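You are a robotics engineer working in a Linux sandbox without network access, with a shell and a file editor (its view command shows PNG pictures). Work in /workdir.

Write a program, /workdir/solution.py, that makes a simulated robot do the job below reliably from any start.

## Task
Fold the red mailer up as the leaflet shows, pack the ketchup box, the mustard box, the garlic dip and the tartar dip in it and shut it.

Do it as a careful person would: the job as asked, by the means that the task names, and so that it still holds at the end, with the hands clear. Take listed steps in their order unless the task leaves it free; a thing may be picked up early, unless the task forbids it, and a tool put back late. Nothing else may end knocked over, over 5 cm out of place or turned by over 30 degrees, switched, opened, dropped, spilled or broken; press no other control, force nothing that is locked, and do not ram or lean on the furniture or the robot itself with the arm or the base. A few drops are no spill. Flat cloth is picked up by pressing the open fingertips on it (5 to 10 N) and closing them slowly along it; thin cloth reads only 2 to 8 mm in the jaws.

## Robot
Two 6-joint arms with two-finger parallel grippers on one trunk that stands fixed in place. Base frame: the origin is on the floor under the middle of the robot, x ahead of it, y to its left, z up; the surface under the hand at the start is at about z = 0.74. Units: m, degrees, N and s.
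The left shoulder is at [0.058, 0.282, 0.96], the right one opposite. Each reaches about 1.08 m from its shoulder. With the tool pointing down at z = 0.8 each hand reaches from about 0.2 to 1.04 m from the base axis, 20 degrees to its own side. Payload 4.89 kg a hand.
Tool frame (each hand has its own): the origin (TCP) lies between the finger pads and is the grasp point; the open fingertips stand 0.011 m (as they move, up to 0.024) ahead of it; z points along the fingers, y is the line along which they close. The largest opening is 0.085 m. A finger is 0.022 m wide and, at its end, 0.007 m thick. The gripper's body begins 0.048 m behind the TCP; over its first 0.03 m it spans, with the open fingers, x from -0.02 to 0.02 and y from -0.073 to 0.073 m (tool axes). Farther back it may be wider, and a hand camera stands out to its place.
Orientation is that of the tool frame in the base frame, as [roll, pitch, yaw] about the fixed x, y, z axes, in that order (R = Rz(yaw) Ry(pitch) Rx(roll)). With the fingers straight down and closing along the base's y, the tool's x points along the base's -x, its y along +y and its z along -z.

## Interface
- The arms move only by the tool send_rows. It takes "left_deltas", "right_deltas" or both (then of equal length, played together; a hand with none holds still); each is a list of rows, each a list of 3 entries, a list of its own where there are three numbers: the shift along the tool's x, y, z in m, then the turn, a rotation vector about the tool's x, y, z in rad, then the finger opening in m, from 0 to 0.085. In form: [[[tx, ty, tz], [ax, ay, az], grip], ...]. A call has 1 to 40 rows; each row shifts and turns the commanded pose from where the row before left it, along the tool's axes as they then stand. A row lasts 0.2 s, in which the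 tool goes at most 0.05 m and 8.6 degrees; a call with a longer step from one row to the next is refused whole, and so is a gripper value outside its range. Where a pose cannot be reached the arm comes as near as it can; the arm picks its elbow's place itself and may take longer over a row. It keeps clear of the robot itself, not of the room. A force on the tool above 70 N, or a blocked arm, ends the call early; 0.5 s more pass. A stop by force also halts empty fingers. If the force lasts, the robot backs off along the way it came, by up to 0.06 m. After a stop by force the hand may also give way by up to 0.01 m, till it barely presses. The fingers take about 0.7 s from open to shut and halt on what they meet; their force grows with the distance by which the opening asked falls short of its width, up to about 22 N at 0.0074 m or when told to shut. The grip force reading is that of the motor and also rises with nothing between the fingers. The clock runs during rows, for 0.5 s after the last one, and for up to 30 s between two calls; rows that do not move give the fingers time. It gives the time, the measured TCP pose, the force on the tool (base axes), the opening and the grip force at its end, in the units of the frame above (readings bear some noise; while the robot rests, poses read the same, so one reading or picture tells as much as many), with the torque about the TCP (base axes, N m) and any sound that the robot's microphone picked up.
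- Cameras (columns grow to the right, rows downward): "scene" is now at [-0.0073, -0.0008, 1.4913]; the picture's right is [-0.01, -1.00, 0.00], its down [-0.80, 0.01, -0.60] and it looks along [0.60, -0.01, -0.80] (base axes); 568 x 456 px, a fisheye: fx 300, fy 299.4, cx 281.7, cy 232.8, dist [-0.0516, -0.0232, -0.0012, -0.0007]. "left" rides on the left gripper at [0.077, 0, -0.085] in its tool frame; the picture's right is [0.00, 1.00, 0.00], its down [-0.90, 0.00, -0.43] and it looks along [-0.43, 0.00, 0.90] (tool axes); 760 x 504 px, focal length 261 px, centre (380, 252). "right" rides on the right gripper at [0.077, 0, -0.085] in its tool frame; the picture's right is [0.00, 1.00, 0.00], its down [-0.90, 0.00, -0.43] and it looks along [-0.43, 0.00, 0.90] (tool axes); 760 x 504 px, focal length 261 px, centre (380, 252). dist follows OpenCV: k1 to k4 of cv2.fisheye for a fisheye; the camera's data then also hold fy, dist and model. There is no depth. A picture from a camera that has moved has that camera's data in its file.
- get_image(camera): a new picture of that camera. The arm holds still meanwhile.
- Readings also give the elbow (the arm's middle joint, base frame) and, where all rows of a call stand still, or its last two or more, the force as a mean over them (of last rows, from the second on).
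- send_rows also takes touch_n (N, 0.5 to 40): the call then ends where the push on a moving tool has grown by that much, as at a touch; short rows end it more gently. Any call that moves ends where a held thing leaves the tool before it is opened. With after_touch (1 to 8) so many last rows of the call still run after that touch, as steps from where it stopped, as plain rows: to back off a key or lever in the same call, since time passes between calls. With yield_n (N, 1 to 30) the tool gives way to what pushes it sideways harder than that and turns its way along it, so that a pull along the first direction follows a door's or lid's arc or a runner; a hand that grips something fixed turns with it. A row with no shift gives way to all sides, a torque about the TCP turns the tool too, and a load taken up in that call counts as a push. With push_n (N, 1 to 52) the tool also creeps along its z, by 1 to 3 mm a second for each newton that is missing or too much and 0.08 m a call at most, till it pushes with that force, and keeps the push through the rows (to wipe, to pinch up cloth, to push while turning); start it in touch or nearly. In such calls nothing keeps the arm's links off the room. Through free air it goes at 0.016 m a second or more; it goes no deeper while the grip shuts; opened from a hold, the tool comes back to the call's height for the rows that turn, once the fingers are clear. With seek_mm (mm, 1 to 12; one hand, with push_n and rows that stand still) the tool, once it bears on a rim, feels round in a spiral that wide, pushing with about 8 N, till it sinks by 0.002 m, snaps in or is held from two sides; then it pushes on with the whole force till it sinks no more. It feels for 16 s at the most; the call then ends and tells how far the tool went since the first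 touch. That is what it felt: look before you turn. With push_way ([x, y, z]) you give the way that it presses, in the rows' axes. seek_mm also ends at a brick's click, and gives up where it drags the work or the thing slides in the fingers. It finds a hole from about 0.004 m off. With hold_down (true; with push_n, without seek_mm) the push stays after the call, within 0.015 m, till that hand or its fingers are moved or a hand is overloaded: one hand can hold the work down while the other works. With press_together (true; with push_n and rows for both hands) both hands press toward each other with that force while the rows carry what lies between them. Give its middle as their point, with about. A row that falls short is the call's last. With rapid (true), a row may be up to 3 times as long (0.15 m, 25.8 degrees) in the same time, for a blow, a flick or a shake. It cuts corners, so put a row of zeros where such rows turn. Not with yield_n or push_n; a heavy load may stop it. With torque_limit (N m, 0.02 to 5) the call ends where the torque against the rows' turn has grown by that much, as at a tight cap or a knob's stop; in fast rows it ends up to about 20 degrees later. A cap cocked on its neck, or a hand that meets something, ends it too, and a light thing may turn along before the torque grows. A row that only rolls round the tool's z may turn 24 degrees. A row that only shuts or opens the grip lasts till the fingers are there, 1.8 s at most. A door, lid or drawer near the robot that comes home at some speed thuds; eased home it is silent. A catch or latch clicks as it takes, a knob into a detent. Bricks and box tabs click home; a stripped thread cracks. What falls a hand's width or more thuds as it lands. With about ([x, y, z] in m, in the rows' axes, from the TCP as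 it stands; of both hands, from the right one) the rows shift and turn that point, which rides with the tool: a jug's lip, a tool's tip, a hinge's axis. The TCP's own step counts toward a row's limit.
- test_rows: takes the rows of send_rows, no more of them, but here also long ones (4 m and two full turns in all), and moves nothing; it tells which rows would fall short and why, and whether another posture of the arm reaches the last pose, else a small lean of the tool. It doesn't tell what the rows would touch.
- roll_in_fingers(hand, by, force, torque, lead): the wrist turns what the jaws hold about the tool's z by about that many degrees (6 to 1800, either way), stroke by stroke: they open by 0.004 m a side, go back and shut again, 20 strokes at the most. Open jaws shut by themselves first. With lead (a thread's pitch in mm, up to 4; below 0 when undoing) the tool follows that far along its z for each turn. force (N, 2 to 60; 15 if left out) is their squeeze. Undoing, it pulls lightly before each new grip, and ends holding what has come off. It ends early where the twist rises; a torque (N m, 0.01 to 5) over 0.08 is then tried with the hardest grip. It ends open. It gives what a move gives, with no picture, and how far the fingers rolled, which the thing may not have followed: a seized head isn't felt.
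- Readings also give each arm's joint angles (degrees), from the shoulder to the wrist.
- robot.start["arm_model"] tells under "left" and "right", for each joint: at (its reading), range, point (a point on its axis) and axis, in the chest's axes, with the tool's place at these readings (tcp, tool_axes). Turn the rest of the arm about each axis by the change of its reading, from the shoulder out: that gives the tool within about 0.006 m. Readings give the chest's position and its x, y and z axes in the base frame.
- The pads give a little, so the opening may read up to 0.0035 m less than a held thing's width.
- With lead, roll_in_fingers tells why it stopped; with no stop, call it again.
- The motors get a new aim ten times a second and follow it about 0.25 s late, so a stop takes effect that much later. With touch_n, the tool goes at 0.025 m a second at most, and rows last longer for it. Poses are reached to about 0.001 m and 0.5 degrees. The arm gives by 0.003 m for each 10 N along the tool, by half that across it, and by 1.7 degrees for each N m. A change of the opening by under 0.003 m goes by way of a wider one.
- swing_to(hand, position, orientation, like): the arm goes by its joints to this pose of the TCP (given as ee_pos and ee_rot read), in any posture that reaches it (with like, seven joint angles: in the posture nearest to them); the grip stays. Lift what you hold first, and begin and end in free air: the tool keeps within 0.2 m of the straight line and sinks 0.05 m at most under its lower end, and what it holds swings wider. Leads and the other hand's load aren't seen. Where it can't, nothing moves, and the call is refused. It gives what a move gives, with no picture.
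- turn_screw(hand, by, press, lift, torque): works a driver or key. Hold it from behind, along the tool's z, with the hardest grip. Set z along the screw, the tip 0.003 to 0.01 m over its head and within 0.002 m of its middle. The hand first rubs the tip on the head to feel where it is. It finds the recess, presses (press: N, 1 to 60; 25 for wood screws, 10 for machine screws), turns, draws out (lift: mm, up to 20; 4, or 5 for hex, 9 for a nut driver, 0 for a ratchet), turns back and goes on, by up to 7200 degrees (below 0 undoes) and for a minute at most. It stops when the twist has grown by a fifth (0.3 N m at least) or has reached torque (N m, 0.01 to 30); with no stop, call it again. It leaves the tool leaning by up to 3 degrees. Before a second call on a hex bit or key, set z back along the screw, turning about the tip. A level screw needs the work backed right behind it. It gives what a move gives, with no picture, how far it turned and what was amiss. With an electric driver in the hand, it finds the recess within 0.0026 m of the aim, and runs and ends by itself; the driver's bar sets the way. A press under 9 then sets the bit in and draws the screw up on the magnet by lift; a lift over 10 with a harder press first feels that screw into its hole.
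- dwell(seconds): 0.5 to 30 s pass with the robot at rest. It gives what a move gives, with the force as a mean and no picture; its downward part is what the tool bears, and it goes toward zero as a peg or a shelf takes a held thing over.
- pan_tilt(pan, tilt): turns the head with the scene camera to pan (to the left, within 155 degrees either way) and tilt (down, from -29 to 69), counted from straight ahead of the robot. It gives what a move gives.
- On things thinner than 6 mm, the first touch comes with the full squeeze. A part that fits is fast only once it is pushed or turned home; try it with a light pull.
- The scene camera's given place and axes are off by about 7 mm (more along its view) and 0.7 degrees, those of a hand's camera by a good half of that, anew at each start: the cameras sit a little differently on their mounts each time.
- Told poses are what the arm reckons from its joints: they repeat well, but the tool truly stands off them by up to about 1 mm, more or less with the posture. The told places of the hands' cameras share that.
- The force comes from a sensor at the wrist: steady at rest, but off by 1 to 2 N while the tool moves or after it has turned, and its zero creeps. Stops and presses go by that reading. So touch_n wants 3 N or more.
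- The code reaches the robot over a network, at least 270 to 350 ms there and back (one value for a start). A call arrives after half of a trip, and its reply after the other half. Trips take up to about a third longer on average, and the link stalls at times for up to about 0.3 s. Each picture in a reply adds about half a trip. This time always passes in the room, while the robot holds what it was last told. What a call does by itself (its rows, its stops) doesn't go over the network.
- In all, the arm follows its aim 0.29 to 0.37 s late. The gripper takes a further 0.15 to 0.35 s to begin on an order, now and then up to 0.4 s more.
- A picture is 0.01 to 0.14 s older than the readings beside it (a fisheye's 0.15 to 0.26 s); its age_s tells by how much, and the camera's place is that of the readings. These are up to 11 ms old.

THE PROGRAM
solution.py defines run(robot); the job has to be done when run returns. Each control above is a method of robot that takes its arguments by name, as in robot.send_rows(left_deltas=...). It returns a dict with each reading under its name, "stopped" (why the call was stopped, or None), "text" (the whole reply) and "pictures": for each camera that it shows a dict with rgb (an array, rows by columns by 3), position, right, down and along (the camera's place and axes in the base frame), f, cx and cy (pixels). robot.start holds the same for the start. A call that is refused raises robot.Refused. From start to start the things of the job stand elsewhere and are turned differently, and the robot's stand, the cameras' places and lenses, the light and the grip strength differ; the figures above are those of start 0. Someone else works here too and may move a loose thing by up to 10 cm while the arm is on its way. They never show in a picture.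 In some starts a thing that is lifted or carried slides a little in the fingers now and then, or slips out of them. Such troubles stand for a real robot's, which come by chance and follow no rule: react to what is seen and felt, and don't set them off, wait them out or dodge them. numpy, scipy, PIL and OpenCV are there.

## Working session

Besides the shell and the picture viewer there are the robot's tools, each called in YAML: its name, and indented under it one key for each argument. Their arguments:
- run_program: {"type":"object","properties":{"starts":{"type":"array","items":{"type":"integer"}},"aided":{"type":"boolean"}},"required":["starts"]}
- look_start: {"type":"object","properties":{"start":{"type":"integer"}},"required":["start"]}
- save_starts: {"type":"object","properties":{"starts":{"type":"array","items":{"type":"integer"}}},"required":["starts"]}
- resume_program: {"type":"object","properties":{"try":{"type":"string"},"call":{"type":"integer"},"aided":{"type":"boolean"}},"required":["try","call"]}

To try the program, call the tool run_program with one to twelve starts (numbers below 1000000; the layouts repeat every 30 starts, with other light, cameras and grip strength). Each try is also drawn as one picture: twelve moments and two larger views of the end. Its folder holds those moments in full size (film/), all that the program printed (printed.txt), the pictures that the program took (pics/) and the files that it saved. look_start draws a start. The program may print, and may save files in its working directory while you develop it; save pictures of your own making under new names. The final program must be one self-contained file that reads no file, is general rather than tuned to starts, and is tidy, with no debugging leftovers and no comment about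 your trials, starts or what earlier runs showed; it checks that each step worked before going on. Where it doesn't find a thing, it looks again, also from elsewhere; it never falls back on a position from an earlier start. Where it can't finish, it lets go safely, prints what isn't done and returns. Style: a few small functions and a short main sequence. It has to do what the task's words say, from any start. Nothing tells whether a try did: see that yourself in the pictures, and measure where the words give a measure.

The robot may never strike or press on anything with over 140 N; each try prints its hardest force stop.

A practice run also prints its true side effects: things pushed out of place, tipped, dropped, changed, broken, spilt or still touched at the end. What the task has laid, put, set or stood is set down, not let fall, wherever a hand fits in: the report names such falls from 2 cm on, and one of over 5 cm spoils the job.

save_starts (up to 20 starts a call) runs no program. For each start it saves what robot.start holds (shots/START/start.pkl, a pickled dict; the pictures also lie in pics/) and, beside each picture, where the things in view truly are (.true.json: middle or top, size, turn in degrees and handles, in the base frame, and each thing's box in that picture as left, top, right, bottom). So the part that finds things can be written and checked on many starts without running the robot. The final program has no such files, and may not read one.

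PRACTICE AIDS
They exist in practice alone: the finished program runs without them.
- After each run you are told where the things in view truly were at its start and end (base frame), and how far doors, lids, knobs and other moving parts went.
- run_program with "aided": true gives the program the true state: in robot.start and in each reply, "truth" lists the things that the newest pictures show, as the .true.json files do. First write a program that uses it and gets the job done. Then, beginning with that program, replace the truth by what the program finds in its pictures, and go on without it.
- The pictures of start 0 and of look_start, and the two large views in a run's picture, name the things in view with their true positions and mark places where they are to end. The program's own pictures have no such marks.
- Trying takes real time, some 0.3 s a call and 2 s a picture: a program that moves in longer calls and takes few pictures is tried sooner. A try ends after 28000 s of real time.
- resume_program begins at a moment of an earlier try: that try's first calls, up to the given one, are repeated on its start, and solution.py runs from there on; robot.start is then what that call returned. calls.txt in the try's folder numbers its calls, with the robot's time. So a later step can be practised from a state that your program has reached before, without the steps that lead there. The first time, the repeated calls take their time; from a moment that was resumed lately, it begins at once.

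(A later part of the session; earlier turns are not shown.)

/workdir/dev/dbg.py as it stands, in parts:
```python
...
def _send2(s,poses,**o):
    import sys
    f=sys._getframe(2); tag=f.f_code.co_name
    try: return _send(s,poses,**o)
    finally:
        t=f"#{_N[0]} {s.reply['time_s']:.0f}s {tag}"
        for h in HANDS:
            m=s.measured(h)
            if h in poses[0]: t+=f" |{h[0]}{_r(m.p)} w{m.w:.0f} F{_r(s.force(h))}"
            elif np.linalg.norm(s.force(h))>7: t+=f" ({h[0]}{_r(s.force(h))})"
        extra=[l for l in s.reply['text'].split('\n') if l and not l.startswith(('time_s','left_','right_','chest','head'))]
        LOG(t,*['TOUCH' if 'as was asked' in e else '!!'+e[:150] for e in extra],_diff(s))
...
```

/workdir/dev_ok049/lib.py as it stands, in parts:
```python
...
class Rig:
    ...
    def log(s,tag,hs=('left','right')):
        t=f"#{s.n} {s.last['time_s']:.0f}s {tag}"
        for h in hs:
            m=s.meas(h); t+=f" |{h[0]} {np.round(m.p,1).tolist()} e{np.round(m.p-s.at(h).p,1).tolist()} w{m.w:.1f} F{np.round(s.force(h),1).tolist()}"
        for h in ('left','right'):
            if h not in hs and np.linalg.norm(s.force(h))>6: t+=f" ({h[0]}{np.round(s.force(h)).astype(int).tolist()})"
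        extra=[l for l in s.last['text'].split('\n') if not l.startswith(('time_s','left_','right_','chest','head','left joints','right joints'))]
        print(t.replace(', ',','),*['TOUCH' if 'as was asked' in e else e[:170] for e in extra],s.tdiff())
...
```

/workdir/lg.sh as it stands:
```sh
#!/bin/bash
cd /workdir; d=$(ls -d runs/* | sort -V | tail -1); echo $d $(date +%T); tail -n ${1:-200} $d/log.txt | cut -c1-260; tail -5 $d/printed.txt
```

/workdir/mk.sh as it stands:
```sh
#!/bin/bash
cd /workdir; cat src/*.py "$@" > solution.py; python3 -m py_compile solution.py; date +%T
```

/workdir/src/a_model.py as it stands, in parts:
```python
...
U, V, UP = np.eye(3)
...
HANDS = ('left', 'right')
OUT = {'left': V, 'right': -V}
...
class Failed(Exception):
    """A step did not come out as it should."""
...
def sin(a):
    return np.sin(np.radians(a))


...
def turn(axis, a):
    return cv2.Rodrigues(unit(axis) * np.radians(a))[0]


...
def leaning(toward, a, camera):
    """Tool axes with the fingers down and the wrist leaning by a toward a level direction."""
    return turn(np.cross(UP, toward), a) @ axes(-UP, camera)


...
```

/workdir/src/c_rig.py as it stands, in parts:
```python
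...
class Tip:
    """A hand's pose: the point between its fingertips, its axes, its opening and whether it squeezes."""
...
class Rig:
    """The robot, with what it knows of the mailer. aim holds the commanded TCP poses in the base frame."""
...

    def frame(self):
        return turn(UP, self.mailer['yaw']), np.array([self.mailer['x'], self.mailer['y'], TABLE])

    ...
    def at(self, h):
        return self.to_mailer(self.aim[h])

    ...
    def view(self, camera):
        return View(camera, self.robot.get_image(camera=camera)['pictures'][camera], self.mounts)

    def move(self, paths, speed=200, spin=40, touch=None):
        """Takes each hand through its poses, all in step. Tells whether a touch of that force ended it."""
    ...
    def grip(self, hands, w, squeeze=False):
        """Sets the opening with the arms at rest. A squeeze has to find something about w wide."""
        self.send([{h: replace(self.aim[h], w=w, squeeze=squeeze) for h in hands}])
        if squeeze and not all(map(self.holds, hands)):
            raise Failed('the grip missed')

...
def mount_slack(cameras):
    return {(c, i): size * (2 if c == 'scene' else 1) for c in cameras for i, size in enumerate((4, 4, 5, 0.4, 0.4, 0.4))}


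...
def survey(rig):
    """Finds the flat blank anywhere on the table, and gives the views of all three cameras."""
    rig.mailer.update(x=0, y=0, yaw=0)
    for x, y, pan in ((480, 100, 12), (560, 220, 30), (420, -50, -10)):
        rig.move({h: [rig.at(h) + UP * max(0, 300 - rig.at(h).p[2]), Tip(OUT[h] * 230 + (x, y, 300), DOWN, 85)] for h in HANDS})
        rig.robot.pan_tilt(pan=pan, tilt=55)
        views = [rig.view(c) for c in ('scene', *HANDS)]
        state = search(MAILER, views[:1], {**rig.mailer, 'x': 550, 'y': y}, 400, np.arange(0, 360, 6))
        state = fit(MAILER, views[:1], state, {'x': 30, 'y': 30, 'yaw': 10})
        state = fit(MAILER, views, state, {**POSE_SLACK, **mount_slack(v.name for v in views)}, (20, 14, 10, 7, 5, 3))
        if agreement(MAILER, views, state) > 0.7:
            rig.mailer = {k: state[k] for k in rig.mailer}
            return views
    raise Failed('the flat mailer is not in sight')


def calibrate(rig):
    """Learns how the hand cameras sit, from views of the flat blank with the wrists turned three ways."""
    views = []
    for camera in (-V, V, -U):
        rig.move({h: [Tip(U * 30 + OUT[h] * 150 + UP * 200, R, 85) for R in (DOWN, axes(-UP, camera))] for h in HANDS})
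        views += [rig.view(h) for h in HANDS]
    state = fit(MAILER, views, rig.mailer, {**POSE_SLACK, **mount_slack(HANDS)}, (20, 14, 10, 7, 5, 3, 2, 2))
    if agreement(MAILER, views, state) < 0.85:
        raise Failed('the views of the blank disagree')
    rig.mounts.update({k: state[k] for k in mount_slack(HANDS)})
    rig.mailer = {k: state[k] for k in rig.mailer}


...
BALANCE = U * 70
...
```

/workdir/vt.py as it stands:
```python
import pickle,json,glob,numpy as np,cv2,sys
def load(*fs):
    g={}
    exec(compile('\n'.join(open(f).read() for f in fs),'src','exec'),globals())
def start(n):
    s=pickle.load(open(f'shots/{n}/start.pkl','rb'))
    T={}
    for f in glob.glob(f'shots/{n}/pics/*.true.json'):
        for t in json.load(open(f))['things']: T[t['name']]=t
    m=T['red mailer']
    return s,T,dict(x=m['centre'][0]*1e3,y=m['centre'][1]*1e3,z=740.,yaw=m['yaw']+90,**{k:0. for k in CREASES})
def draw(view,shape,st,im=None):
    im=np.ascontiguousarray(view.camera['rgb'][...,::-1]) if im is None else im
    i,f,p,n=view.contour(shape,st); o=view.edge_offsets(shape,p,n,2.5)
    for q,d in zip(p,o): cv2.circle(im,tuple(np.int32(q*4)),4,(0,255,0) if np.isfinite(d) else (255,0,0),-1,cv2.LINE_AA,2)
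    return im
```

View /workdir/pics/a.png

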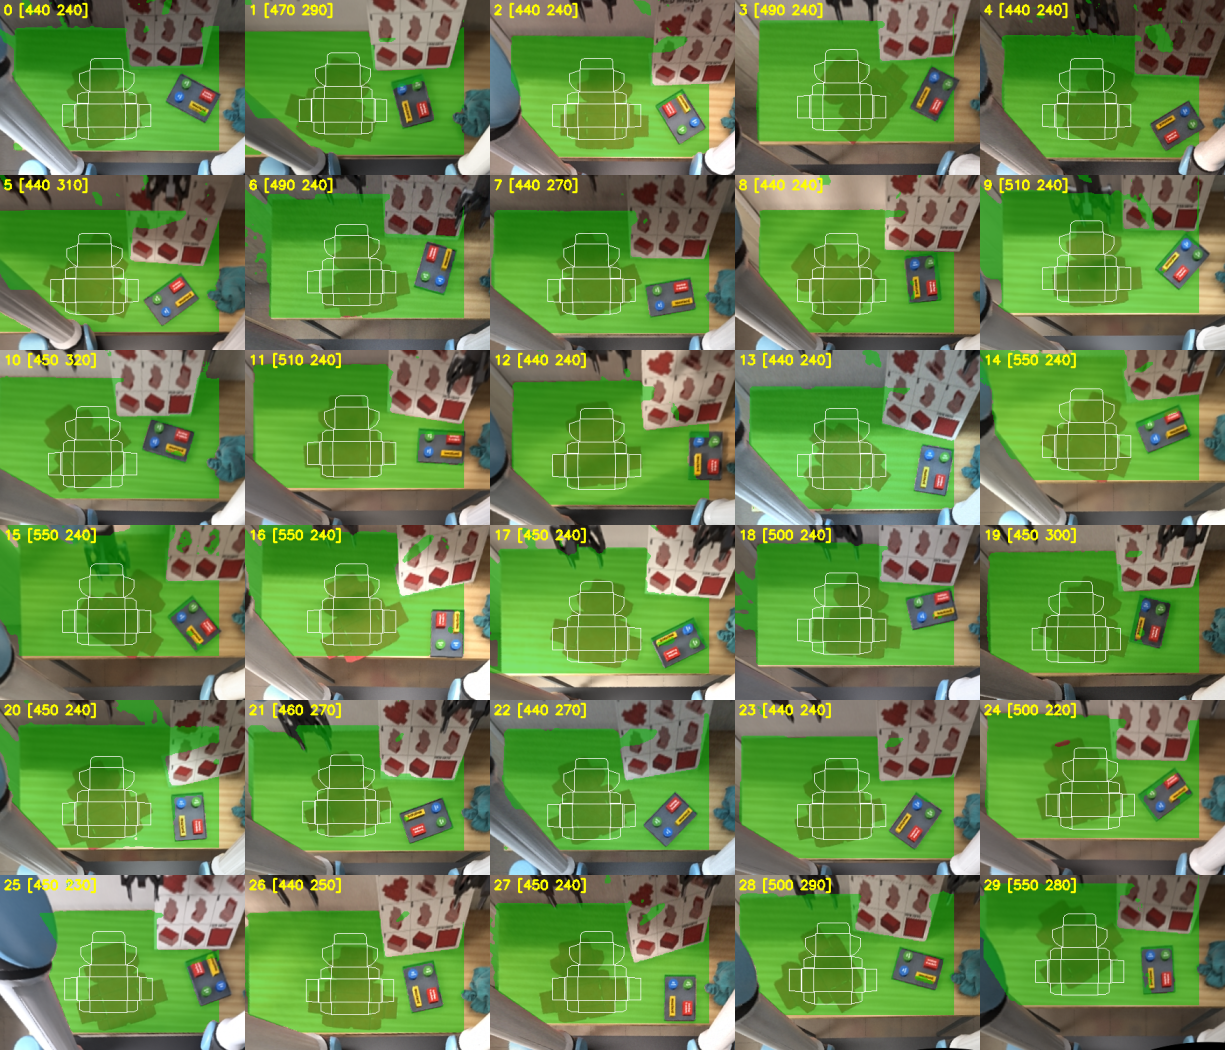

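run_program:
  starts: [13,5,15]
  aided: true

```text
start 13: the program ran to its end; ended at 89 s after 49 calls; force stops 0; side effects: none; picture: runs/050_start13/film.png
truly, at the start (base frame, m): red mailer middle [0.501, 0.198, 0.741], turned 53.0 degrees; ketchup box middle [0.344, -0.303, 0.758], turned 170.0 degrees; red mailer inside top [0.498, 0.2, 0.743], turned 53.0 degrees; mustard box middle [0.369, -0.221, 0.758], turned 170.0 degrees; garlic dip middle [0.477, -0.329, 0.758], turned 80.0 degrees; tartar dip middle [0.492, -0.246, 0.758], turned 80.0 degrees; mailer leaflet middle [0.727, -0.213, 0.873], turned -104.0 degrees; red mailer right front ear middle [0.662, 0.244, 0.741], turned to -0.0 degrees (shut 90.0, open 0.0); red mailer right outer wall middle [0.588, 0.311, 0.741], turned to 0.0 degrees (shut 90.0, open 0.0); red mailer right wall top middle [0.611, 0.341, 0.741], turned to 0.0 degrees (shut 90.0, open 0.0); red mailer front wall middle [0.581, 0.136, 0.741], turned to 0.0 degrees (shut 90.0, open 0.0); red mailer right inner wall middle [0.633, 0.371, 0.741], turned to 0.0 degrees (shut 90.0, open 0.0); sampler tray middle [0.415, -0.275, 0.748], turned 80.0 degrees; red mailer right back ear middle [0.504, 0.365, 0.741], turned to 0.0 degrees (shut 90.0, open 0.0); red mailer back wall middle [0.421, 0.259, 0.741], turned to -0.0 degrees (shut 90.0, open 0.0); teal t-shirt middle [0.411, -0.569, 0.784], its own corners (two of the hem, then the upper outer ends) [[0.423, -0.638, 0.741], [0.419, -0.428, 0.749], [0.472, -0.515, 0.741], [0.462, -0.554, 0.741]], the middle of its top edge [0.484, -0.499, 0.741], 14% lying open
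truly, at the end (base frame, m): red mailer middle [0.518, 0.206, 0.742], turned 46.0 degrees; ketchup box middle [0.344, -0.303, 0.758], turned 170.0 degrees; red mailer inside top [0.515, 0.209, 0.743], turned 46.0 degrees; mustard box middle [0.369, -0.221, 0.758], turned 170.0 degrees; garlic dip middle [0.477, -0.329, 0.758], turned 80.0 degrees; tartar dip middle [0.492, -0.246, 0.758], turned 80.0 degrees; red mailer right lid wing middle [0.46, 0.435, 0.742], turned to 0.2 degrees (shut 90.0, open 0.0); red mailer left front ear middle [0.495, 0.04, 0.742], turned to 0.0 degrees (shut 90.0, open 0.0); red mailer right back ear middle [0.541, 0.372, 0.742], turned to 0.2 degrees (shut 90.0, open 0.0); red mailer left outer wall middle [0.418, 0.104, 0.742], turned to 0.0 degrees (shut 90.0, open 0.0); red mailer left wall top middle [0.392, 0.077, 0.742], turned to 0.0 degrees (shut 90.0, open 0.0); red mailer lid middle [0.375, 0.346, 0.741], turned to 0.0 degrees (shut 90.0, open 0.0); red mailer back wall middle [0.446, 0.277, 0.742], turned to -0.0 degrees (shut 90.0, open 0.0); red mailer front wall middle [0.59, 0.136, 0.742], turned to 0.1 degrees (shut 90.0, open 0.0); red mailer left inner wall middle [0.366, 0.05, 0.742], turned to 0.0 degrees (shut 90.0, open 0.0); red mailer left back ear middle [0.353, 0.179, 0.742], turned to 0.5 degrees (shut 90.0, open 0.0)
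truly, parts that move: red mailer right front ear turns from 90 (shut) to 0 (open) degrees: -0 at the start, -0 to -0 on the way, 0 at the end; red mailer right outer wall turns from 90 (shut) to 0 (open) degrees: 0 at the start, 0 to 0 on the way, 0 at the end; red mailer right wall top turns from 90 (shut) to 0 (open) degrees: 0 at the start, 0 to 0 on the way, 0 at the end; red mailer front wall turns from 90 (shut) to 0 (open) degrees: 0 at the start, 0 to 0.1 on the way, 0.1 at the end; red mailer right inner wall turns from 90 (shut) to 0 (open) degrees: 0 at the start, 0 to 0 on the way, 0 at the end; red mailer right back ear turns from 90 (shut) to 0 (open) degrees: 0 at the start, 0 to 0.2 on the way, 0.2 at the end; red mailer back wall turns from 90 (shut) to 0 (open) degrees: -0 at the start, -0 to -0 on the way, -0 at the end; red mailer right lid wing turns from 90 (shut) to 0 (open) degrees: 0 at the start, 0 to 0.2 on the way, 0.2 at the end

start 5: the program ran to its end; ended at 33 s after 21 calls; force stops 0; side effects: none; picture: runs/050_start5/film.png
truly, at the start (base frame, m): red mailer middle [0.429, 0.349, 0.741], turned -113.0 degrees; ketchup box middle [0.447, -0.158, 0.758], turned -54.0 degrees; red mailer inside top [0.433, 0.348, 0.743], turned -113.0 degrees; mustard box middle [0.372, -0.2, 0.758], turned -54.0 degrees; garlic dip middle [0.37, -0.048, 0.758], turned -144.0 degrees; tartar dip middle [0.302, -0.096, 0.758], turned -144.0 degrees; mailer leaflet middle [0.68, -0.111, 0.873], turned -95.0 degrees; red mailer left lid wing middle [0.663, 0.383, 0.741], turned to 0.0 degrees (shut 90.0, open 0.0); red mailer left back ear middle [0.574, 0.434, 0.741], turned to 0.0 degrees (shut 90.0, open 0.0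); red mailer lid middle [0.614, 0.27, 0.741], turned to 0.0 degrees (shut 90.0, open 0.0); red mailer left outer wall middle [0.485, 0.481, 0.741], turned to 0.0 degrees (shut 90.0, open 0.0); red mailer left wall top middle [0.5, 0.515, 0.741], turned to 0.0 degrees (shut 90.0, open 0.0); red mailer back wall middle [0.522, 0.309, 0.741], turned to -0.0 degrees (shut 90.0, open 0.0); red mailer left inner wall middle [0.515, 0.55, 0.741], turned to 0.0 degrees (shut 90.0, open 0.0); red mailer tuck flap middle [0.702, 0.233, 0.741], turned to -0.0 degrees (shut 90.0, open 0.0); sampler tray middle [0.376, -0.129, 0.748], turned -144.0 degrees
truly, at the end (base frame, m): red mailer middle [0.429, 0.349, 0.741], turned -113.0 degrees; ketchup box middle [0.447, -0.158, 0.758], turned -54.0 degrees; red mailer inside top [0.433, 0.348, 0.743], turned -113.0 degrees; mustard box middle [0.372, -0.2, 0.758], turned -54.0 degrees; garlic dip middle [0.37, -0.048, 0.758], turned -144.0 degrees; tartar dip middle [0.302, -0.096, 0.758], turned -144.0 degrees; red mailer back wall middle [0.522, 0.309, 0.741], turned to -0.0 degrees (shut 90.0, open 0.0); red mailer lid middle [0.614, 0.27, 0.741], turned to 0.0 degrees (shut 90.0, open 0.0); red mailer left back ear middle [0.574, 0.434, 0.741], turned to 0.0 degrees (shut 90.0, open 0.0); red mailer right back ear middle [0.468, 0.186, 0.741], turned to 0.0 degrees (shut 90.0, open 0.0); red mailer left outer wall middle [0.485, 0.481, 0.741], turned to 0.0 degrees (shut 90.0, open 0.0); red mailer right outer wall middle [0.373, 0.218, 0.741], turned to 0.0 degrees (shut 90.0, open 0.0); red mailer front wall middle [0.337, 0.389, 0.741], turned to 0.0 degrees (shut 90.0, open 0.0); red mailer left lid wing middle [0.663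, 0.383, 0.741], turned to 0.0 degrees (shut 90.0, open 0.0); red mailer right lid wing middle [0.566, 0.157, 0.741], turned to 0.0 degrees (shut 90.0, open 0.0); red mailer left wall top middle [0.5, 0.515, 0.741], turned to 0.0 degrees (shut 90.0, open 0.0)
truly, parts that move: red mailer left lid wing turns from 90 (shut) to 0 (open) degrees: 0 at the start, 0 to 0 on the way, 0 at the end; red mailer left back ear turns from 90 (shut) to 0 (open) degrees: 0 at the start, 0 to 0 on the way, 0 at the end; red mailer lid turns from 90 (shut) to 0 (open) degrees: 0 at the start, 0 to 0 on the way, 0 at the end; red mailer left outer wall turns from 90 (shut) to 0 (open) degrees: 0 at the start, 0 to 0 on the way, 0 at the end; red mailer left wall top turns from 90 (shut) to 0 (open) degrees: 0 at the start, 0 to 0 on the way, 0 at the end; red mailer back wall turns from 90 (shut) to 0 (open) degrees: -0 at the start, -0 to -0 on the way, -0 at the end; red mailer left inner wall turns from 90 (shut) to 0 (open) degrees: 0 at the start, 0 to 0 on the way, 0 at the end; red mailer tuck flap turns from 90 (shut) to 0 (open) degrees: -0 at the start, -0 to -0 on the way, -0 at the end

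start 15: the program ran to its end; ended at 37 s after 21 calls; force stops 0; side effects: none; picture: runs/050_start15/film.png
truly, at the start (base frame, m): red mailer middle [0.524, 0.152, 0.741], turned -122.0 degrees; ketchup box middle [0.496, -0.338, 0.758], turned -141.0 degrees; red mailer inside top [0.527, 0.149, 0.743], turned -122.0 degrees; mustard box middle [0.451, -0.265, 0.758], turned -141.0 degrees; garlic dip middle [0.603, -0.255, 0.758], turned 129.0 degrees; tartar dip middle [0.551, -0.189, 0.758], turned 129.0 degrees; red mailer back wall middle [0.61, 0.098, 0.741], turned to -0.0 degrees (shut 90.0, open 0.0); red mailer front wall middle [0.438, 0.205, 0.741], turned to 0.0 degrees (shut 90.0, open 0.0); red mailer right outer wall middle [0.448, 0.03, 0.741], turned to 0.0 degrees (shut 90.0, open 0.0); red mailer left outer wall middle [0.599, 0.273, 0.741], turned to 0.0 degrees (shut 90.0, open 0.0); red mailer right back ear middle [0.537, -0.016, 0.741], turned to 0.0 degrees (shut 90.0, open 0.0); red mailer left back ear middle [0.68, 0.214, 0.741], turned to 0.0 degrees (shut 90.0, open 0.0); red mailer lid middle [0.694, 0.046, 0.741], turned to 0.0 degrees (shut 90.0, open 0.0); red mailer right wall top middle [0.428, -0.002, 0.741], turned to 0.0 degrees (shut 90.0, open 0.0); sampler tray middle [0.522, -0.266, 0.748], turned 129.0 degrees; red mailer right front ear middle [0.368, 0.089, 0.741], turned to -0.0 degrees (shut 90.0, open 0.0)
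truly, at the end (base frame, m): red mailer middle [0.524, 0.152, 0.741], turned -122.0 degrees; ketchup box middle [0.496, -0.338, 0.758], turned -141.0 degrees; red mailer inside top [0.527, 0.149, 0.743], turned -122.0 degrees; mustard box middle [0.451, -0.265, 0.758], turned -141.0 degrees; garlic dip middle [0.603, -0.255, 0.758], turned 129.0 degrees; tartar dip middle [0.551, -0.189, 0.758], turned 129.0 degrees; red mailer back wall middle [0.61, 0.098, 0.741], turned to -0.0 degrees (shut 90.0, open 0.0); red mailer lid middle [0.694, 0.046, 0.741], turned to 0.0 degrees (shut 90.0, open 0.0); red mailer left back ear middle [0.68, 0.214, 0.741], turned to 0.0 degrees (shut 90.0, open 0.0); red mailer right back ear middle [0.537, -0.016, 0.741], turned to 0.0 degrees (shut 90.0, open 0.0); red mailer left outer wall middle [0.599, 0.273, 0.741], turned to 0.0 degrees (shut 90.0, open 0.0); red mailer right outer wall middle [0.448, 0.03, 0.741], turned to 0.0 degrees (shut 90.0, open 0.0); red mailer front wall middle [0.438, 0.205, 0.741], turned to 0.0 degrees (shut 90.0, open 0.0); red mailer left lid wing middle [0.76, 0.15, 0.741], turned to 0.0 degrees (shut 90.0, open 0.0); red mailer right lid wing middle [0.63, -0.059, 0.741], turned to 0.0 degrees (shut 90.0, open 0.0); red mailer left wall top middle [0.619, 0.305, 0.741], turned to 0.0 degrees (shut 90.0, open 0.0)
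truly, parts that move: red mailer back wall turns from 90 (shut) to 0 (open) degrees: -0 at the start, -0 to -0 on the way, -0 at the end; red mailer front wall turns from 90 (shut) to 0 (open) degrees: 0 at the start, 0 to 0 on the way, 0 at the end; red mailer right outer wall turns from 90 (shut) to 0 (open) degrees: 0 at the start, 0 to 0 on the way, 0 at the end; red mailer left outer wall turns from 90 (shut) to 0 (open) degrees: 0 at the start, 0 to 0 on the way, 0 at the end; red mailer right back ear turns from 90 (shut) to 0 (open) degrees: 0 at the start, 0 to 0 on the way, 0 at the end; red mailer left back ear turns from 90 (shut) to 0 (open) degrees: 0 at the start, 0 to 0 on the way, 0 at the end; red mailer lid turns from 90 (shut) to 0 (open) degrees: 0 at the start, 0 to 0 on the way, 0 at the end; red mailer right wall top turns from 90 (shut) to 0 (open) degrees: 0 at the start, 0 to 0 on the way, 0 at the end
```

```bash
cd /workdir; for d in $(ls -d runs/* | sort -V | tail -3); do echo $d; cut -c1-200 $d/log.txt; done
```

```text
runs/050_start5
#1 2s survey |l[480,330,299] w85 F[0,0,0] |r[480,-130,299] w85 F[1,0,0] !!left joints allow a turn about the tool's z of: [160.0, -180.0] !!right joints allow a turn about the tool's z of: [150.0, -19
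@@ #2 real13 [431.2,349.0,-23.2]  ag0.68 err[2.2,-0.0,-0.2] 
#3 10s lay_out |l[69,0,15] w85 F[0,0,0] !!left joints allow a turn about the tool's z of: [150.0, -190.0] 
** #3 confirm FAILED the mailer has been moved
** the mailer has been moved
#4 14s survey |l[480,330,300] w85 F[0,0,-1] |r[480,-130,300] w85 F[0,0,0] !!left joints allow a turn about the tool's z of: [160.0, -180.0] !!right joints allow a turn about the tool's z of: [150.0, -
@@ #5 real30 [431.2,348.9,-23.2]  ag0.68 err[2.2,-0.1,-0.2] 
#6 21s lay_out |l[70,0,15] w85 F[0,1,-1] !!left joints allow a turn about the tool's z of: [150.0, -190.0] 
** #6 confirm FAILED the mailer has been moved
** the mailer has been moved
#7 25s survey |l[480,330,300] w85 F[0,0,0] |r[480,-130,300] w85 F[0,1,0] !!left joints allow a turn about the tool's z of: [160.0, -180.0] !!right joints allow a turn about the tool's z of: [150.0, -1
@@ #8 real49 [431.2,349.1,-23.2]  ag0.68 err[2.2,0.1,-0.2] 
#9 32s lay_out |l[69,0,14] w85 F[0,0,-1] !!left joints allow a turn about the tool's z of: [150.0, -190.0] 
** #9 confirm FAILED the mailer has been moved
** the mailer has been moved
real 00:19:16 00:20:12
runs/050_start13
#1 3s survey |l[480,330,299] w85 F[1,0,0] |r[480,-130,300] w85 F[-1,0,0] !!left joints allow a turn about the tool's z of: [160.0, -180.0] !!right joints allow a turn about the tool's z of: [150.0, -1
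@@ #2 real13 [498.5,198.0,142.6]  ag0.75 err[-2.5,-0.0,-0.4] 
#3 12s lay_out |l[70,0,15] w85 F[0,-1,-2] !!left joints allow a turn about the tool's z of: [250.0, -90.0] 
   confirm ag0.74 [1.5,1.6,0.4]
#4 14s lay_out |l[70,0,3] w85 F[2,0,11] !!left joints allow a turn about the tool's z of: [250.0, -90.0] 
#5 21s lay_out |l[16,-40,1] w85 F[1,1,11] !!left joints allow a turn about the tool's z of: [110.0, -240.0] M=[507,199,741,141,0]
#7 23s lay_out |l[17,-40,59] w85 F[0,0,2] !!left joints allow a turn about the tool's z of: [110.0, -240.0] 
#8 26s look |l[39,170,201] w85 F[1,0,0] |r[40,-171,201] w85 F[-2,-1,0] !!left joints allow a turn about the tool's z of: [150.0, -190.0] !!right joints allow a turn about the tool's z of: [130.0, -210
#9 29s look |l[39,150,291] w85 F[0,0,0] |r[40,-150,291] w85 F[-1,0,-1] !!left joints allow a turn about the tool's z of: [160.0, -190.0] !!right joints allow a turn about the tool's z of: [130.0, -210
** #9 look FAILED the mailer cannot be made out
** the mailer cannot be made out
#10 34s survey |l[478,330,301] w85 F[1,1,0] |r[479,-131,301] w85 F[-1,0,-1] !!left joints allow a turn about the tool's z of: [160.0, -180.0] !!right joints allow a turn about the tool's z of: [150.0,
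@@ #11 real70 [504.4,199.1,140.5]  ag0.75 err[-2.6,0.1,-0.5] 
#12 42s lay_out |l[70,1,16] w85 F[0,-1,-2] !!left joints allow a turn about the tool's z of: [250.0, -90.0] 
   confirm ag0.72 [1.8,0.8,0.3]
#13 44s lay_out |l[70,1,3] w85 F[2,-1,9] !!left joints allow a turn about the tool's z of: [250.0, -90.0] 
#14 51s lay_out |l[21,-33,3] w85 F[0,3,12] !!left joints allow a turn about the tool's z of: [110.0, -240.0] M=[513,203,741,137,0]
#15 53s lay_out |l[22,-34,59] w85 F[0,-1,2] !!left joints allow a turn about the tool's z of: [110.0, -240.0] 
#16 55s look |l[39,169,201] w85 F[1,0,1] |r[40,-170,201] w85 F[-1,0,0] !!left joints allow a turn about the tool's z of: [150.0, -190.0] !!right joints allow a turn about the tool's z of: [130.0, -210
#17 59s look |l[40,150,291] w85 F[1,0,-1] |r[40,-151,291] w85 F[-1,0,-1] !!left joints allow a turn about the tool's z of: [160.0, -190.0] !!right joints allow a turn about the tool's z of: [130.0, -2
** #17 look FAILED the mailer cannot be made out
** the mailer cannot be made out
#18 63s survey |l[478,330,301] w85 F[1,1,0] |r[479,-132,302] w85 F[-1,0,0] !!left joints allow a turn about the tool's z of: [160.0, -180.0] !!right joints allow a turn about the tool's z of: [150.0, 
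@@ #19 real122 [510.8,203.7,137.4]  ag0.77 err[-2.2,0.7,0.4] 
#20 71s lay_out |l[69,2,16] w85 F[0,-1,-2] !!left joints allow a turn about the tool's z of: [240.0, -100.0] 
   confirm ag0.71 [1.6,0.9,0.3]
#21 74s lay_out |l[69,1,3] w85 F[1,-1,10] !!left joints allow a turn about the tool's z of: [240.0, -100.0] 
#22 80s lay_out |l[23,-25,3] w85 F[0,4,15] !!left joints allow a turn about the tool's z of: [110.0, -230.0] M=[518,206,741,136,0]
#23 82s lay_out |l[24,-25,60] w85 F[0,0,2] !!left joints allow a turn about the tool's z of: [110.0, -230.0] 
#24 84s look |l[40,169,201] w85 F[0,0,0] |r[40,-171,202] w85 F[0,0,0] !!left joints allow a turn about the tool's z of: [150.0, -190.0] !!right joints allow a turn about the tool's z of: [130.0, -210.
#25 88s look |l[40,149,291] w85 F[0,0,0] |r[41,-151,292] w85 F[-1,0,-1] !!left joints allow a turn about the tool's z of: [160.0, -190.0] !!right joints allow a turn about the tool's z of: [130.0, -21
** #25 look FAILED the mailer cannot be made out
** the mailer cannot be made out
real 00:19:17 00:21:50
runs/050_start15
#1 3s survey |l[480,330,299] w85 F[0,0,0] |r[479,-130,300] w85 F[0,0,0] !!left joints allow a turn about the tool's z of: [170.0, -180.0] !!right joints allow a turn about the tool's z of: [150.0, -19
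@@ #2 real14 [522.1,153.4,-31.7]  ag0.70 err[-1.9,1.4,0.3] 
#3 11s lay_out |l[70,-1,15] w85 F[1,0,0] !!left joints allow a turn about the tool's z of: [170.0, -170.0] 
** #3 confirm FAILED the mailer has been moved
** the mailer has been moved
#4 16s survey |l[480,330,300] w85 F[0,-1,0] |r[480,-130,300] w85 F[0,1,0] !!left joints allow a turn about the tool's z of: [170.0, -180.0] !!right joints allow a turn about the tool's z of: [150.0, -
@@ #5 real33 [522.2,153.4,-31.7]  ag0.71 err[-1.8,1.4,0.3] 
#6 24s lay_out |l[70,-1,15] w85 F[0,0,1] !!left joints allow a turn about the tool's z of: [170.0, -170.0] 
** #6 confirm FAILED the mailer has been moved
** the mailer has been moved
#7 28s survey |l[480,329,300] w85 F[0,0,0] |r[480,-130,300] w85 F[1,1,0] !!left joints allow a turn about the tool's z of: [170.0, -180.0] !!right joints allow a turn about the tool's z of: [150.0, -1
@@ #8 real54 [522.1,153.5,-31.7]  ag0.71 err[-1.9,1.5,0.3] 
#9 36s lay_out |l[70,-1,15] w85 F[0,0,1] !!left joints allow a turn about the tool's z of: [170.0, -170.0] 
** #9 confirm FAILED the mailer has been moved
** the mailer has been moved
real 00:19:17 00:20:19
```

```bash
cd /workdir
python3 - <<'E'
s=open('dev/dbg.py').read()
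s=s.replace("'chest','head')","'chest','head','left joints','right joints')")
open('dev/dbg.py','w').write(s)
s=open('src/c_rig.py').read()
s=s.replace("""            rig.mailer = {k: state[k] for k in rig.mailer}
            return views
    raise Failed('the flat""","""            rig.learn(state)
            return views
    raise Failed('the flat""").replace("""    rig.mounts.update({k: state[k] for k in mount_slack(HANDS)})
    rig.mailer = {k: state[k] for k in rig.mailer}
""","    rig.learn(state)\n").replace("""    def frame(self):""","""    def learn(self, state):
        self.mailer = {k: state[k] for k in self.mailer}
        self.mounts.update({k: value for k, value in state.items() if k not in self.mailer})

    def frame(self):""")
open('src/c_rig.py','w').write(s)
E
cat > dev/t1.py <<'E'


def run(robot):
    rig=Rig(robot); survey(rig)
    for w,lean,d in ((0,0,-3),(0,30,-1),(85,0,-3)):
        q=Tip(BALANCE,leaning(-U,lean,-U),w)+UP*11*sin(lean)
        rig.move({'left':[q+UP*40,q+UP*6,q+UP*d]})
        rig.move({'left':q+UP*d+V*30},speed=40); rig.view('right')
        rig.move({'left':q+UP*40+V*30})
    qs={h:Tip(BALANCE+V*40+OUT[h]*100,leaning(OUT[h],20,OUT[h]),0)+UP*3.7 for h in HANDS}
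    rig.move({h:[q+UP*60,q+UP*6,q+UP*-2] for h,q in qs.items()})
    rig.move({h:[Tip(BALANCE+V*40+turn(UP,a)@(q.p-BALANCE-V*40)-UP*2,turn(UP,a)@q.R,0) for a in range(5,31,5)] for h,q in qs.items()},spin=15)
    rig.move({h:rig.at(h)+UP*60 for h in HANDS}); rig.view('scene'); rig.grip(HANDS,0)
E
./mk.sh dev/dbg.py dev/t1.py
```

```text
00:22:35
```

run_program:
  starts: [15]
  aided: true

```text
start 15: the program crashed; ended at 12 s after 6 calls; force stops 1, the hardest at 70 N; side effects: sampler is still touched; sampler back is still touched; picture: runs/051_start15/film.png
truly, at the start (base frame, m): red mailer middle [0.524, 0.152, 0.741], turned -122.0 degrees; ketchup box middle [0.496, -0.338, 0.758], turned -141.0 degrees; red mailer inside top [0.527, 0.149, 0.743], turned -122.0 degrees; mustard box middle [0.451, -0.265, 0.758], turned -141.0 degrees; garlic dip middle [0.603, -0.255, 0.758], turned 129.0 degrees; tartar dip middle [0.551, -0.189, 0.758], turned 129.0 degrees; red mailer back wall middle [0.61, 0.098, 0.741], turned to -0.0 degrees (shut 90.0, open 0.0); red mailer front wall middle [0.438, 0.205, 0.741], turned to 0.0 degrees (shut 90.0, open 0.0); red mailer right outer wall middle [0.448, 0.03, 0.741], turned to 0.0 degrees (shut 90.0, open 0.0); red mailer left outer wall middle [0.599, 0.273, 0.741], turned to 0.0 degrees (shut 90.0, open 0.0); red mailer right back ear middle [0.537, -0.016, 0.741], turned to 0.0 degrees (shut 90.0, open 0.0); red mailer left back ear middle [0.68, 0.214, 0.741], turned to 0.0 degrees (shut 90.0, open 0.0); red mailer lid middle [0.694, 0.046, 0.741], turned to 0.0 degrees (shut 90.0, open 0.0); red mailer right wall top middle [0.428, -0.002, 0.741], turned to 0.0 degrees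 (shut 90.0, open 0.0); sampler tray middle [0.522, -0.266, 0.748], turned 129.0 degrees; red mailer right front ear middle [0.368, 0.089, 0.741], turned to -0.0 degrees (shut 90.0, open 0.0)
truly, at the end (base frame, m): red mailer middle [0.524, 0.151, 0.741], turned -122.0 degrees; ketchup box middle [0.496, -0.338, 0.758], turned -141.0 degrees; red mailer inside top [0.527, 0.149, 0.743], turned -122.0 degrees; mustard box middle [0.451, -0.265, 0.758], turned -141.0 degrees; garlic dip middle [0.603, -0.255, 0.758], turned 129.0 degrees; tartar dip middle [0.551, -0.189, 0.758], turned 129.0 degrees; red mailer back wall middle [0.609, 0.098, 0.741], turned to 0.0 degrees (shut 90.0, open 0.0); red mailer lid middle [0.694, 0.046, 0.742], turned to -0.0 degrees (shut 90.0, open 0.0); red mailer left back ear middle [0.679, 0.213, 0.742], turned to 0.0 degrees (shut 90.0, open 0.0); red mailer right back ear middle [0.537, -0.016, 0.742], turned to 0.0 degrees (shut 90.0, open 0.0); red mailer left outer wall middle [0.599, 0.273, 0.742], turned to 0.0 degrees (shut 90.0, open 0.0); red mailer right outer wall middle [0.448, 0.03, 0.742], turned to 0.0 degrees (shut 90.0, open 0.0); red mailer front wall middle [0.438, 0.205, 0.742], turned to -0.0 degrees (shut 90.0, open 0.0); red mailer left lid wing middle [0.76, 0.15, 0.742], turned to 0.0 degrees (shut 90.0, open 0.0); red mailer right lid wing middle [0.63, -0.059, 0.742], turned to 0.0 degrees (shut 90.0, open 0.0); red mailer left wall top middle [0.619, 0.305, 0.742], turned to -0.0 degrees (shut 90.0, open 0.0)
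truly, parts that move: red mailer back wall turns from 90 (shut) to 0 (open) degrees: -0 at the start, -0 to -0 on the way, 0 at the end; red mailer front wall turns from 90 (shut) to 0 (open) degrees: 0 at the start, 0 to 0 on the way, -0 at the end; red mailer right outer wall turns from 90 (shut) to 0 (open) degrees: 0 at the start, 0 to 0 on the way, 0 at the end; red mailer left outer wall turns from 90 (shut) to 0 (open) degrees: 0 at the start, 0 to 0 on the way, 0 at the end; red mailer right back ear turns from 90 (shut) to 0 (open) degrees: 0 at the start, 0 to 0 on the way, 0 at the end; red mailer left back ear turns from 90 (shut) to 0 (open) degrees: 0 at the start, 0 to 0 on the way, 0 at the end; red mailer lid turns from 90 (shut) to 0 (open) degrees: 0 at the start, 0 to 0 on the way, -0 at the end; red mailer right wall top turns from 90 (shut) to 0 (open) degrees: 0 at the start, 0 to 0 on the way, 0 at the end
Traceback (most recent call last):
  File "solution.py", line 577, in run
    rig.move({'left':[q+UP*40,q+UP*6,q+UP*d]})
    ~~~~~~~~^^^^^^^^^^^^^^^^^^^^^^^^^^^^^^^^^^
  File "solution.py", line 334, in move
    return self.send(poses, **({'touch_n': touch} if touch else {}))
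           ~~~~~~~~~^^^^^^^^^^^^^^^^^^^^^^^^^^^^^^^^^^^^^^^^^^^^^^^^
  File "solution.py", line 539, in _send2
    try: return _send(s,poses,**o)
                ~~~~~^^^^^^^^^^^^^
  File "solution.py", line 348, in send
    raise Failed(stop)
<run_path>.Failed: stopped in row 11 (left hand): the force on the tool passed its limit at 70 N (the readings are from after the stop); the commanded pose is now the measured one
```

```bash
cd /workdir && ./lg.sh
```

```text
runs/051_start15 00:23:47
#1 3s survey |l[480,330,300] w85 F[0,0,0] |r[480,-130,300] w85 F[0,0,0] M=[524,152,741,-32,0] gar=[603,-255,758,129,0] ket=[496,-338,758,-141,0] mus=[451,-265,758,-141,0] tar=[551,-189,758,129,0]
@@ #2 real10 [522.0,153.4,-31.7]  ag0.98 err[-2.0,1.4,0.3] 
#3 11s run |l[71,-1,3] w9 F[1,0,1] !!stops so far: 1, the hardest at 70 N !!stopped in row 11 (left hand): the force on the tool passed its limit at 70 N (the readings are from after the stop); the commanded pose is now the me 
    try: return _send(s,poses,**o)
                ~~~~~^^^^^^^^^^^^^
  File "solution.py", line 348, in send
    raise Failed(stop)
<run_path>.Failed: stopped in row 11 (left hand): the force on the tool passed its limit at 70 N (the readings are from after the stop); the commanded pose is now the measured one
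```

```bash
cd /workdir && cat > dev/t1.py <<'E'


def run(robot):
    rig=Rig(robot); survey(rig)
    for w,lean,d in ((85,0,-3),(0,0,-2),(0,30,-1)):
        q=Tip(BALANCE,leaning(-U,lean,-U),w)+UP*11*sin(lean)
        rig.move({'left':[q+UP*40,q+UP*15]}); rig.grip(['left'],w)
        rig.move({'left':q+UP*d},speed=25)
        rig.move({'left':q+UP*d+V*30},speed=40); rig.view('right')
        rig.move({'left':q+UP*40+V*30})
    qs={h:Tip(BALANCE+V*40+OUT[h]*100,leaning(OUT[h],20,OUT[h]),0)+UP*3.7 for h in HANDS}
    rig.move({h:[q+UP*60,q+UP*15] for h,q in qs.items()})
    rig.move({h:q+UP*-2 for h,q in qs.items()},speed=25)
    rig.move({h:[Tip(BALANCE+V*40+turn(UP,a)@(q.p-BALANCE-V*40)-UP*2,turn(UP,a)@q.R,0) for a in range(5,31,5)] for h,q in qs.items()},spin=15)
    rig.move({h:rig.at(h)+UP*60 for h in HANDS}); rig.view('scene'); rig.grip(HANDS,0)
E
./mk.sh dev/dbg.py dev/t1.py
```

```text
00:24:03
```

run_program:
  starts: [15]
  aided: true

```text
start 15: the program ran to its end; ended at 48 s after 29 calls; force stops 0; side effects: none; picture: runs/052_start15/film.png
truly, at the start (base frame, m): red mailer middle [0.524, 0.152, 0.741], turned -122.0 degrees; ketchup box middle [0.496, -0.338, 0.758], turned -141.0 degrees; red mailer inside top [0.527, 0.149, 0.743], turned -122.0 degrees; mustard box middle [0.451, -0.265, 0.758], turned -141.0 degrees; garlic dip middle [0.603, -0.255, 0.758], turned 129.0 degrees; tartar dip middle [0.551, -0.189, 0.758], turned 129.0 degrees; red mailer back wall middle [0.61, 0.098, 0.741], turned to -0.0 degrees (shut 90.0, open 0.0); red mailer front wall middle [0.438, 0.205, 0.741], turned to 0.0 degrees (shut 90.0, open 0.0); red mailer right outer wall middle [0.448, 0.03, 0.741], turned to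 0.0 degrees (shut 90.0, open 0.0); red mailer left outer wall middle [0.599, 0.273, 0.741], turned to 0.0 degrees (shut 90.0, open 0.0); red mailer right back ear middle [0.537, -0.016, 0.741], turned to 0.0 degrees (shut 90.0, open 0.0); red mailer left back ear middle [0.68, 0.214, 0.741], turned to 0.0 degrees (shut 90.0, open 0.0); red mailer lid middle [0.694, 0.046, 0.741], turned to 0.0 degrees (shut 90.0, open 0.0); red mailer right wall top middle [0.428, -0.002, 0.741], turned to 0.0 degrees (shut 90.0, open 0.0); sampler tray middle [0.522, -0.266, 0.748], turned 129.0 degrees; red mailer right front ear middle [0.368, 0.089, 0.741], turned to -0.0 degrees (shut 90.0, open 0.0)
truly, at the end (base frame, m): red mailer middle [0.549, 0.169, 0.741], turned -101.0 degrees; ketchup box middle [0.496, -0.338, 0.758], turned -141.0 degrees; red mailer inside top [0.553, 0.168, 0.743], turned -101.0 degrees; mustard box middle [0.451, -0.265, 0.758], turned -141.0 degrees; garlic dip middle [0.603, -0.255, 0.758], turned 129.0 degrees; tartar dip middle [0.551, -0.189, 0.758], turned 129.0 degrees; red mailer right back ear middle [0.62, 0.017, 0.741], turned to -0.0 degrees (shut 90.0, open 0.0); red mailer left outer wall middle [0.577, 0.309, 0.742], turned to 0.0 degrees (shut 90.0, open 0.0); red mailer left back ear middle [0.673, 0.282, 0.742], turned to 0.1 degrees (shut 90.0, open 0.0); red mailer right outer wall middle [0.521, 0.029, 0.742], turned to 0.0 degrees (shut 90.0, open 0.0); red mailer left wall top middle [0.585, 0.346, 0.742], turned to -0.0 degrees (shut 90.0, open 0.0); red mailer right wall top middle [0.514, -0.008, 0.742], turned to 0.2 degrees (shut 90.0, open 0.0); red mailer back wall middle [0.648, 0.149, 0.741], turned to 0.0 degrees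 (shut 90.0, open 0.0); red mailer left inner wall middle [0.592, 0.383, 0.742], turned to 0.0 degrees (shut 90.0, open 0.0); red mailer right inner wall middle [0.506, -0.045, 0.742], turned to 0.1 degrees (shut 90.0, open 0.0); red mailer right lid wing middle [0.723, 0.009, 0.742], turned to 0.0 degrees (shut 90.0, open 0.0)
truly, parts that move: red mailer back wall turns from 90 (shut) to 0 (open) degrees: -0 at the start, -0 to -0 on the way, 0 at the end; red mailer front wall turns from 90 (shut) to 0 (open) degrees: 0 at the start, 0 to 0 on the way, 0 at the end; red mailer right outer wall turns from 90 (shut) to 0 (open) degrees: 0 at the start, 0 to 0.1 on the way, 0 at the end; red mailer left outer wall turns from 90 (shut) to 0 (open) degrees: 0 at the start, 0 to 0 on the way, 0 at the end; red mailer right back ear turns from 90 (shut) to 0 (open) degrees: 0 at the start, 0 to 0 on the way, -0 at the end; red mailer left back ear turns from 90 (shut) to 0 (open) degrees: 0 at the start, 0 to 0.1 on the way, 0.1 at the end; red mailer lid turns from 90 (shut) to 0 (open) degrees: 0 at the start, 0 to 0 on the way, -0 at the end; red mailer right wall top turns from 90 (shut) to 0 (open) degrees: 0 at the start, 0 to 0.2 on the way, 0.2 at the end
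```

```bash
cd /workdir && ./lg.sh
```

```text
runs/052_start15 00:26:12
#1 3s survey |l[480,330,300] w85 F[0,0,0] |r[480,-130,300] w85 F[0,0,0] M=[524,152,741,-32,0] gar=[603,-255,758,129,0] ket=[496,-338,758,-141,0] mus=[451,-265,758,-141,0] tar=[551,-189,758,129,0]
@@ #2 real12 [522.1,153.4,-31.7]  ag0.98 err[-1.9,1.4,0.3] 
#3 11s run |l[70,-1,15] w85 F[1,1,1] 
#4 12s run |l[70,-1,15] w85 F[1,0,1] 
#5 14s run |l[70,0,2] w85 F[-3,0,14] 
#6 16s run |l[71,28,2] w85 F[0,-6,13] M=[534,164,741,-32,0]
#7 18s run |l[70,29,40] w85 F[1,0,0] 
#8 20s run |l[71,-1,15] w0 F[0,0,1] 
#9 22s run |l[71,0,15] w0 F[1,0,1] 
#10 23s run |l[71,0,3] w0 F[-3,-1,13] 
#11 25s run |l[71,27,3] w0 F[-1,-5,13] M=[543,176,741,-32,0]
#12 27s run |l[70,30,40] w0 F[1,0,0] 
#13 29s run |l[70,-1,21] w0 F[0,0,2] 
#14 30s run |l[70,-1,21] w0 F[0,0,1] 
#15 32s run |l[71,0,8] w0 F[-2,0,10] 
#16 34s run |l[70,28,8] w0 F[-1,-4,11] M=[553,189,741,-33,0]
#17 36s run |l[70,29,45] w0 F[0,0,0] 
#18 40s run |l[70,139,19] w0 F[2,0,2] |r[70,-61,19] w0 F[0,4,-2] 
#19 42s run |l[71,140,6] w0 F[1,0,15] |r[70,-61,6] w0 F[0,2,9] 
#20 45s run |l[22,128,5] w0 F[5,3,10] |r[118,-48,6] w0 F[-3,2,7] M=[550,169,742,-12,0]
#21 46s run |l[20,126,61] w0 F[1,1,1] |r[120,-47,62] w0 F[1,5,-4] 
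#22 48s run |l[20,126,61] w0 F[1,1,2] |r[120,-47,61] w0 F[1,6,-3] 
```

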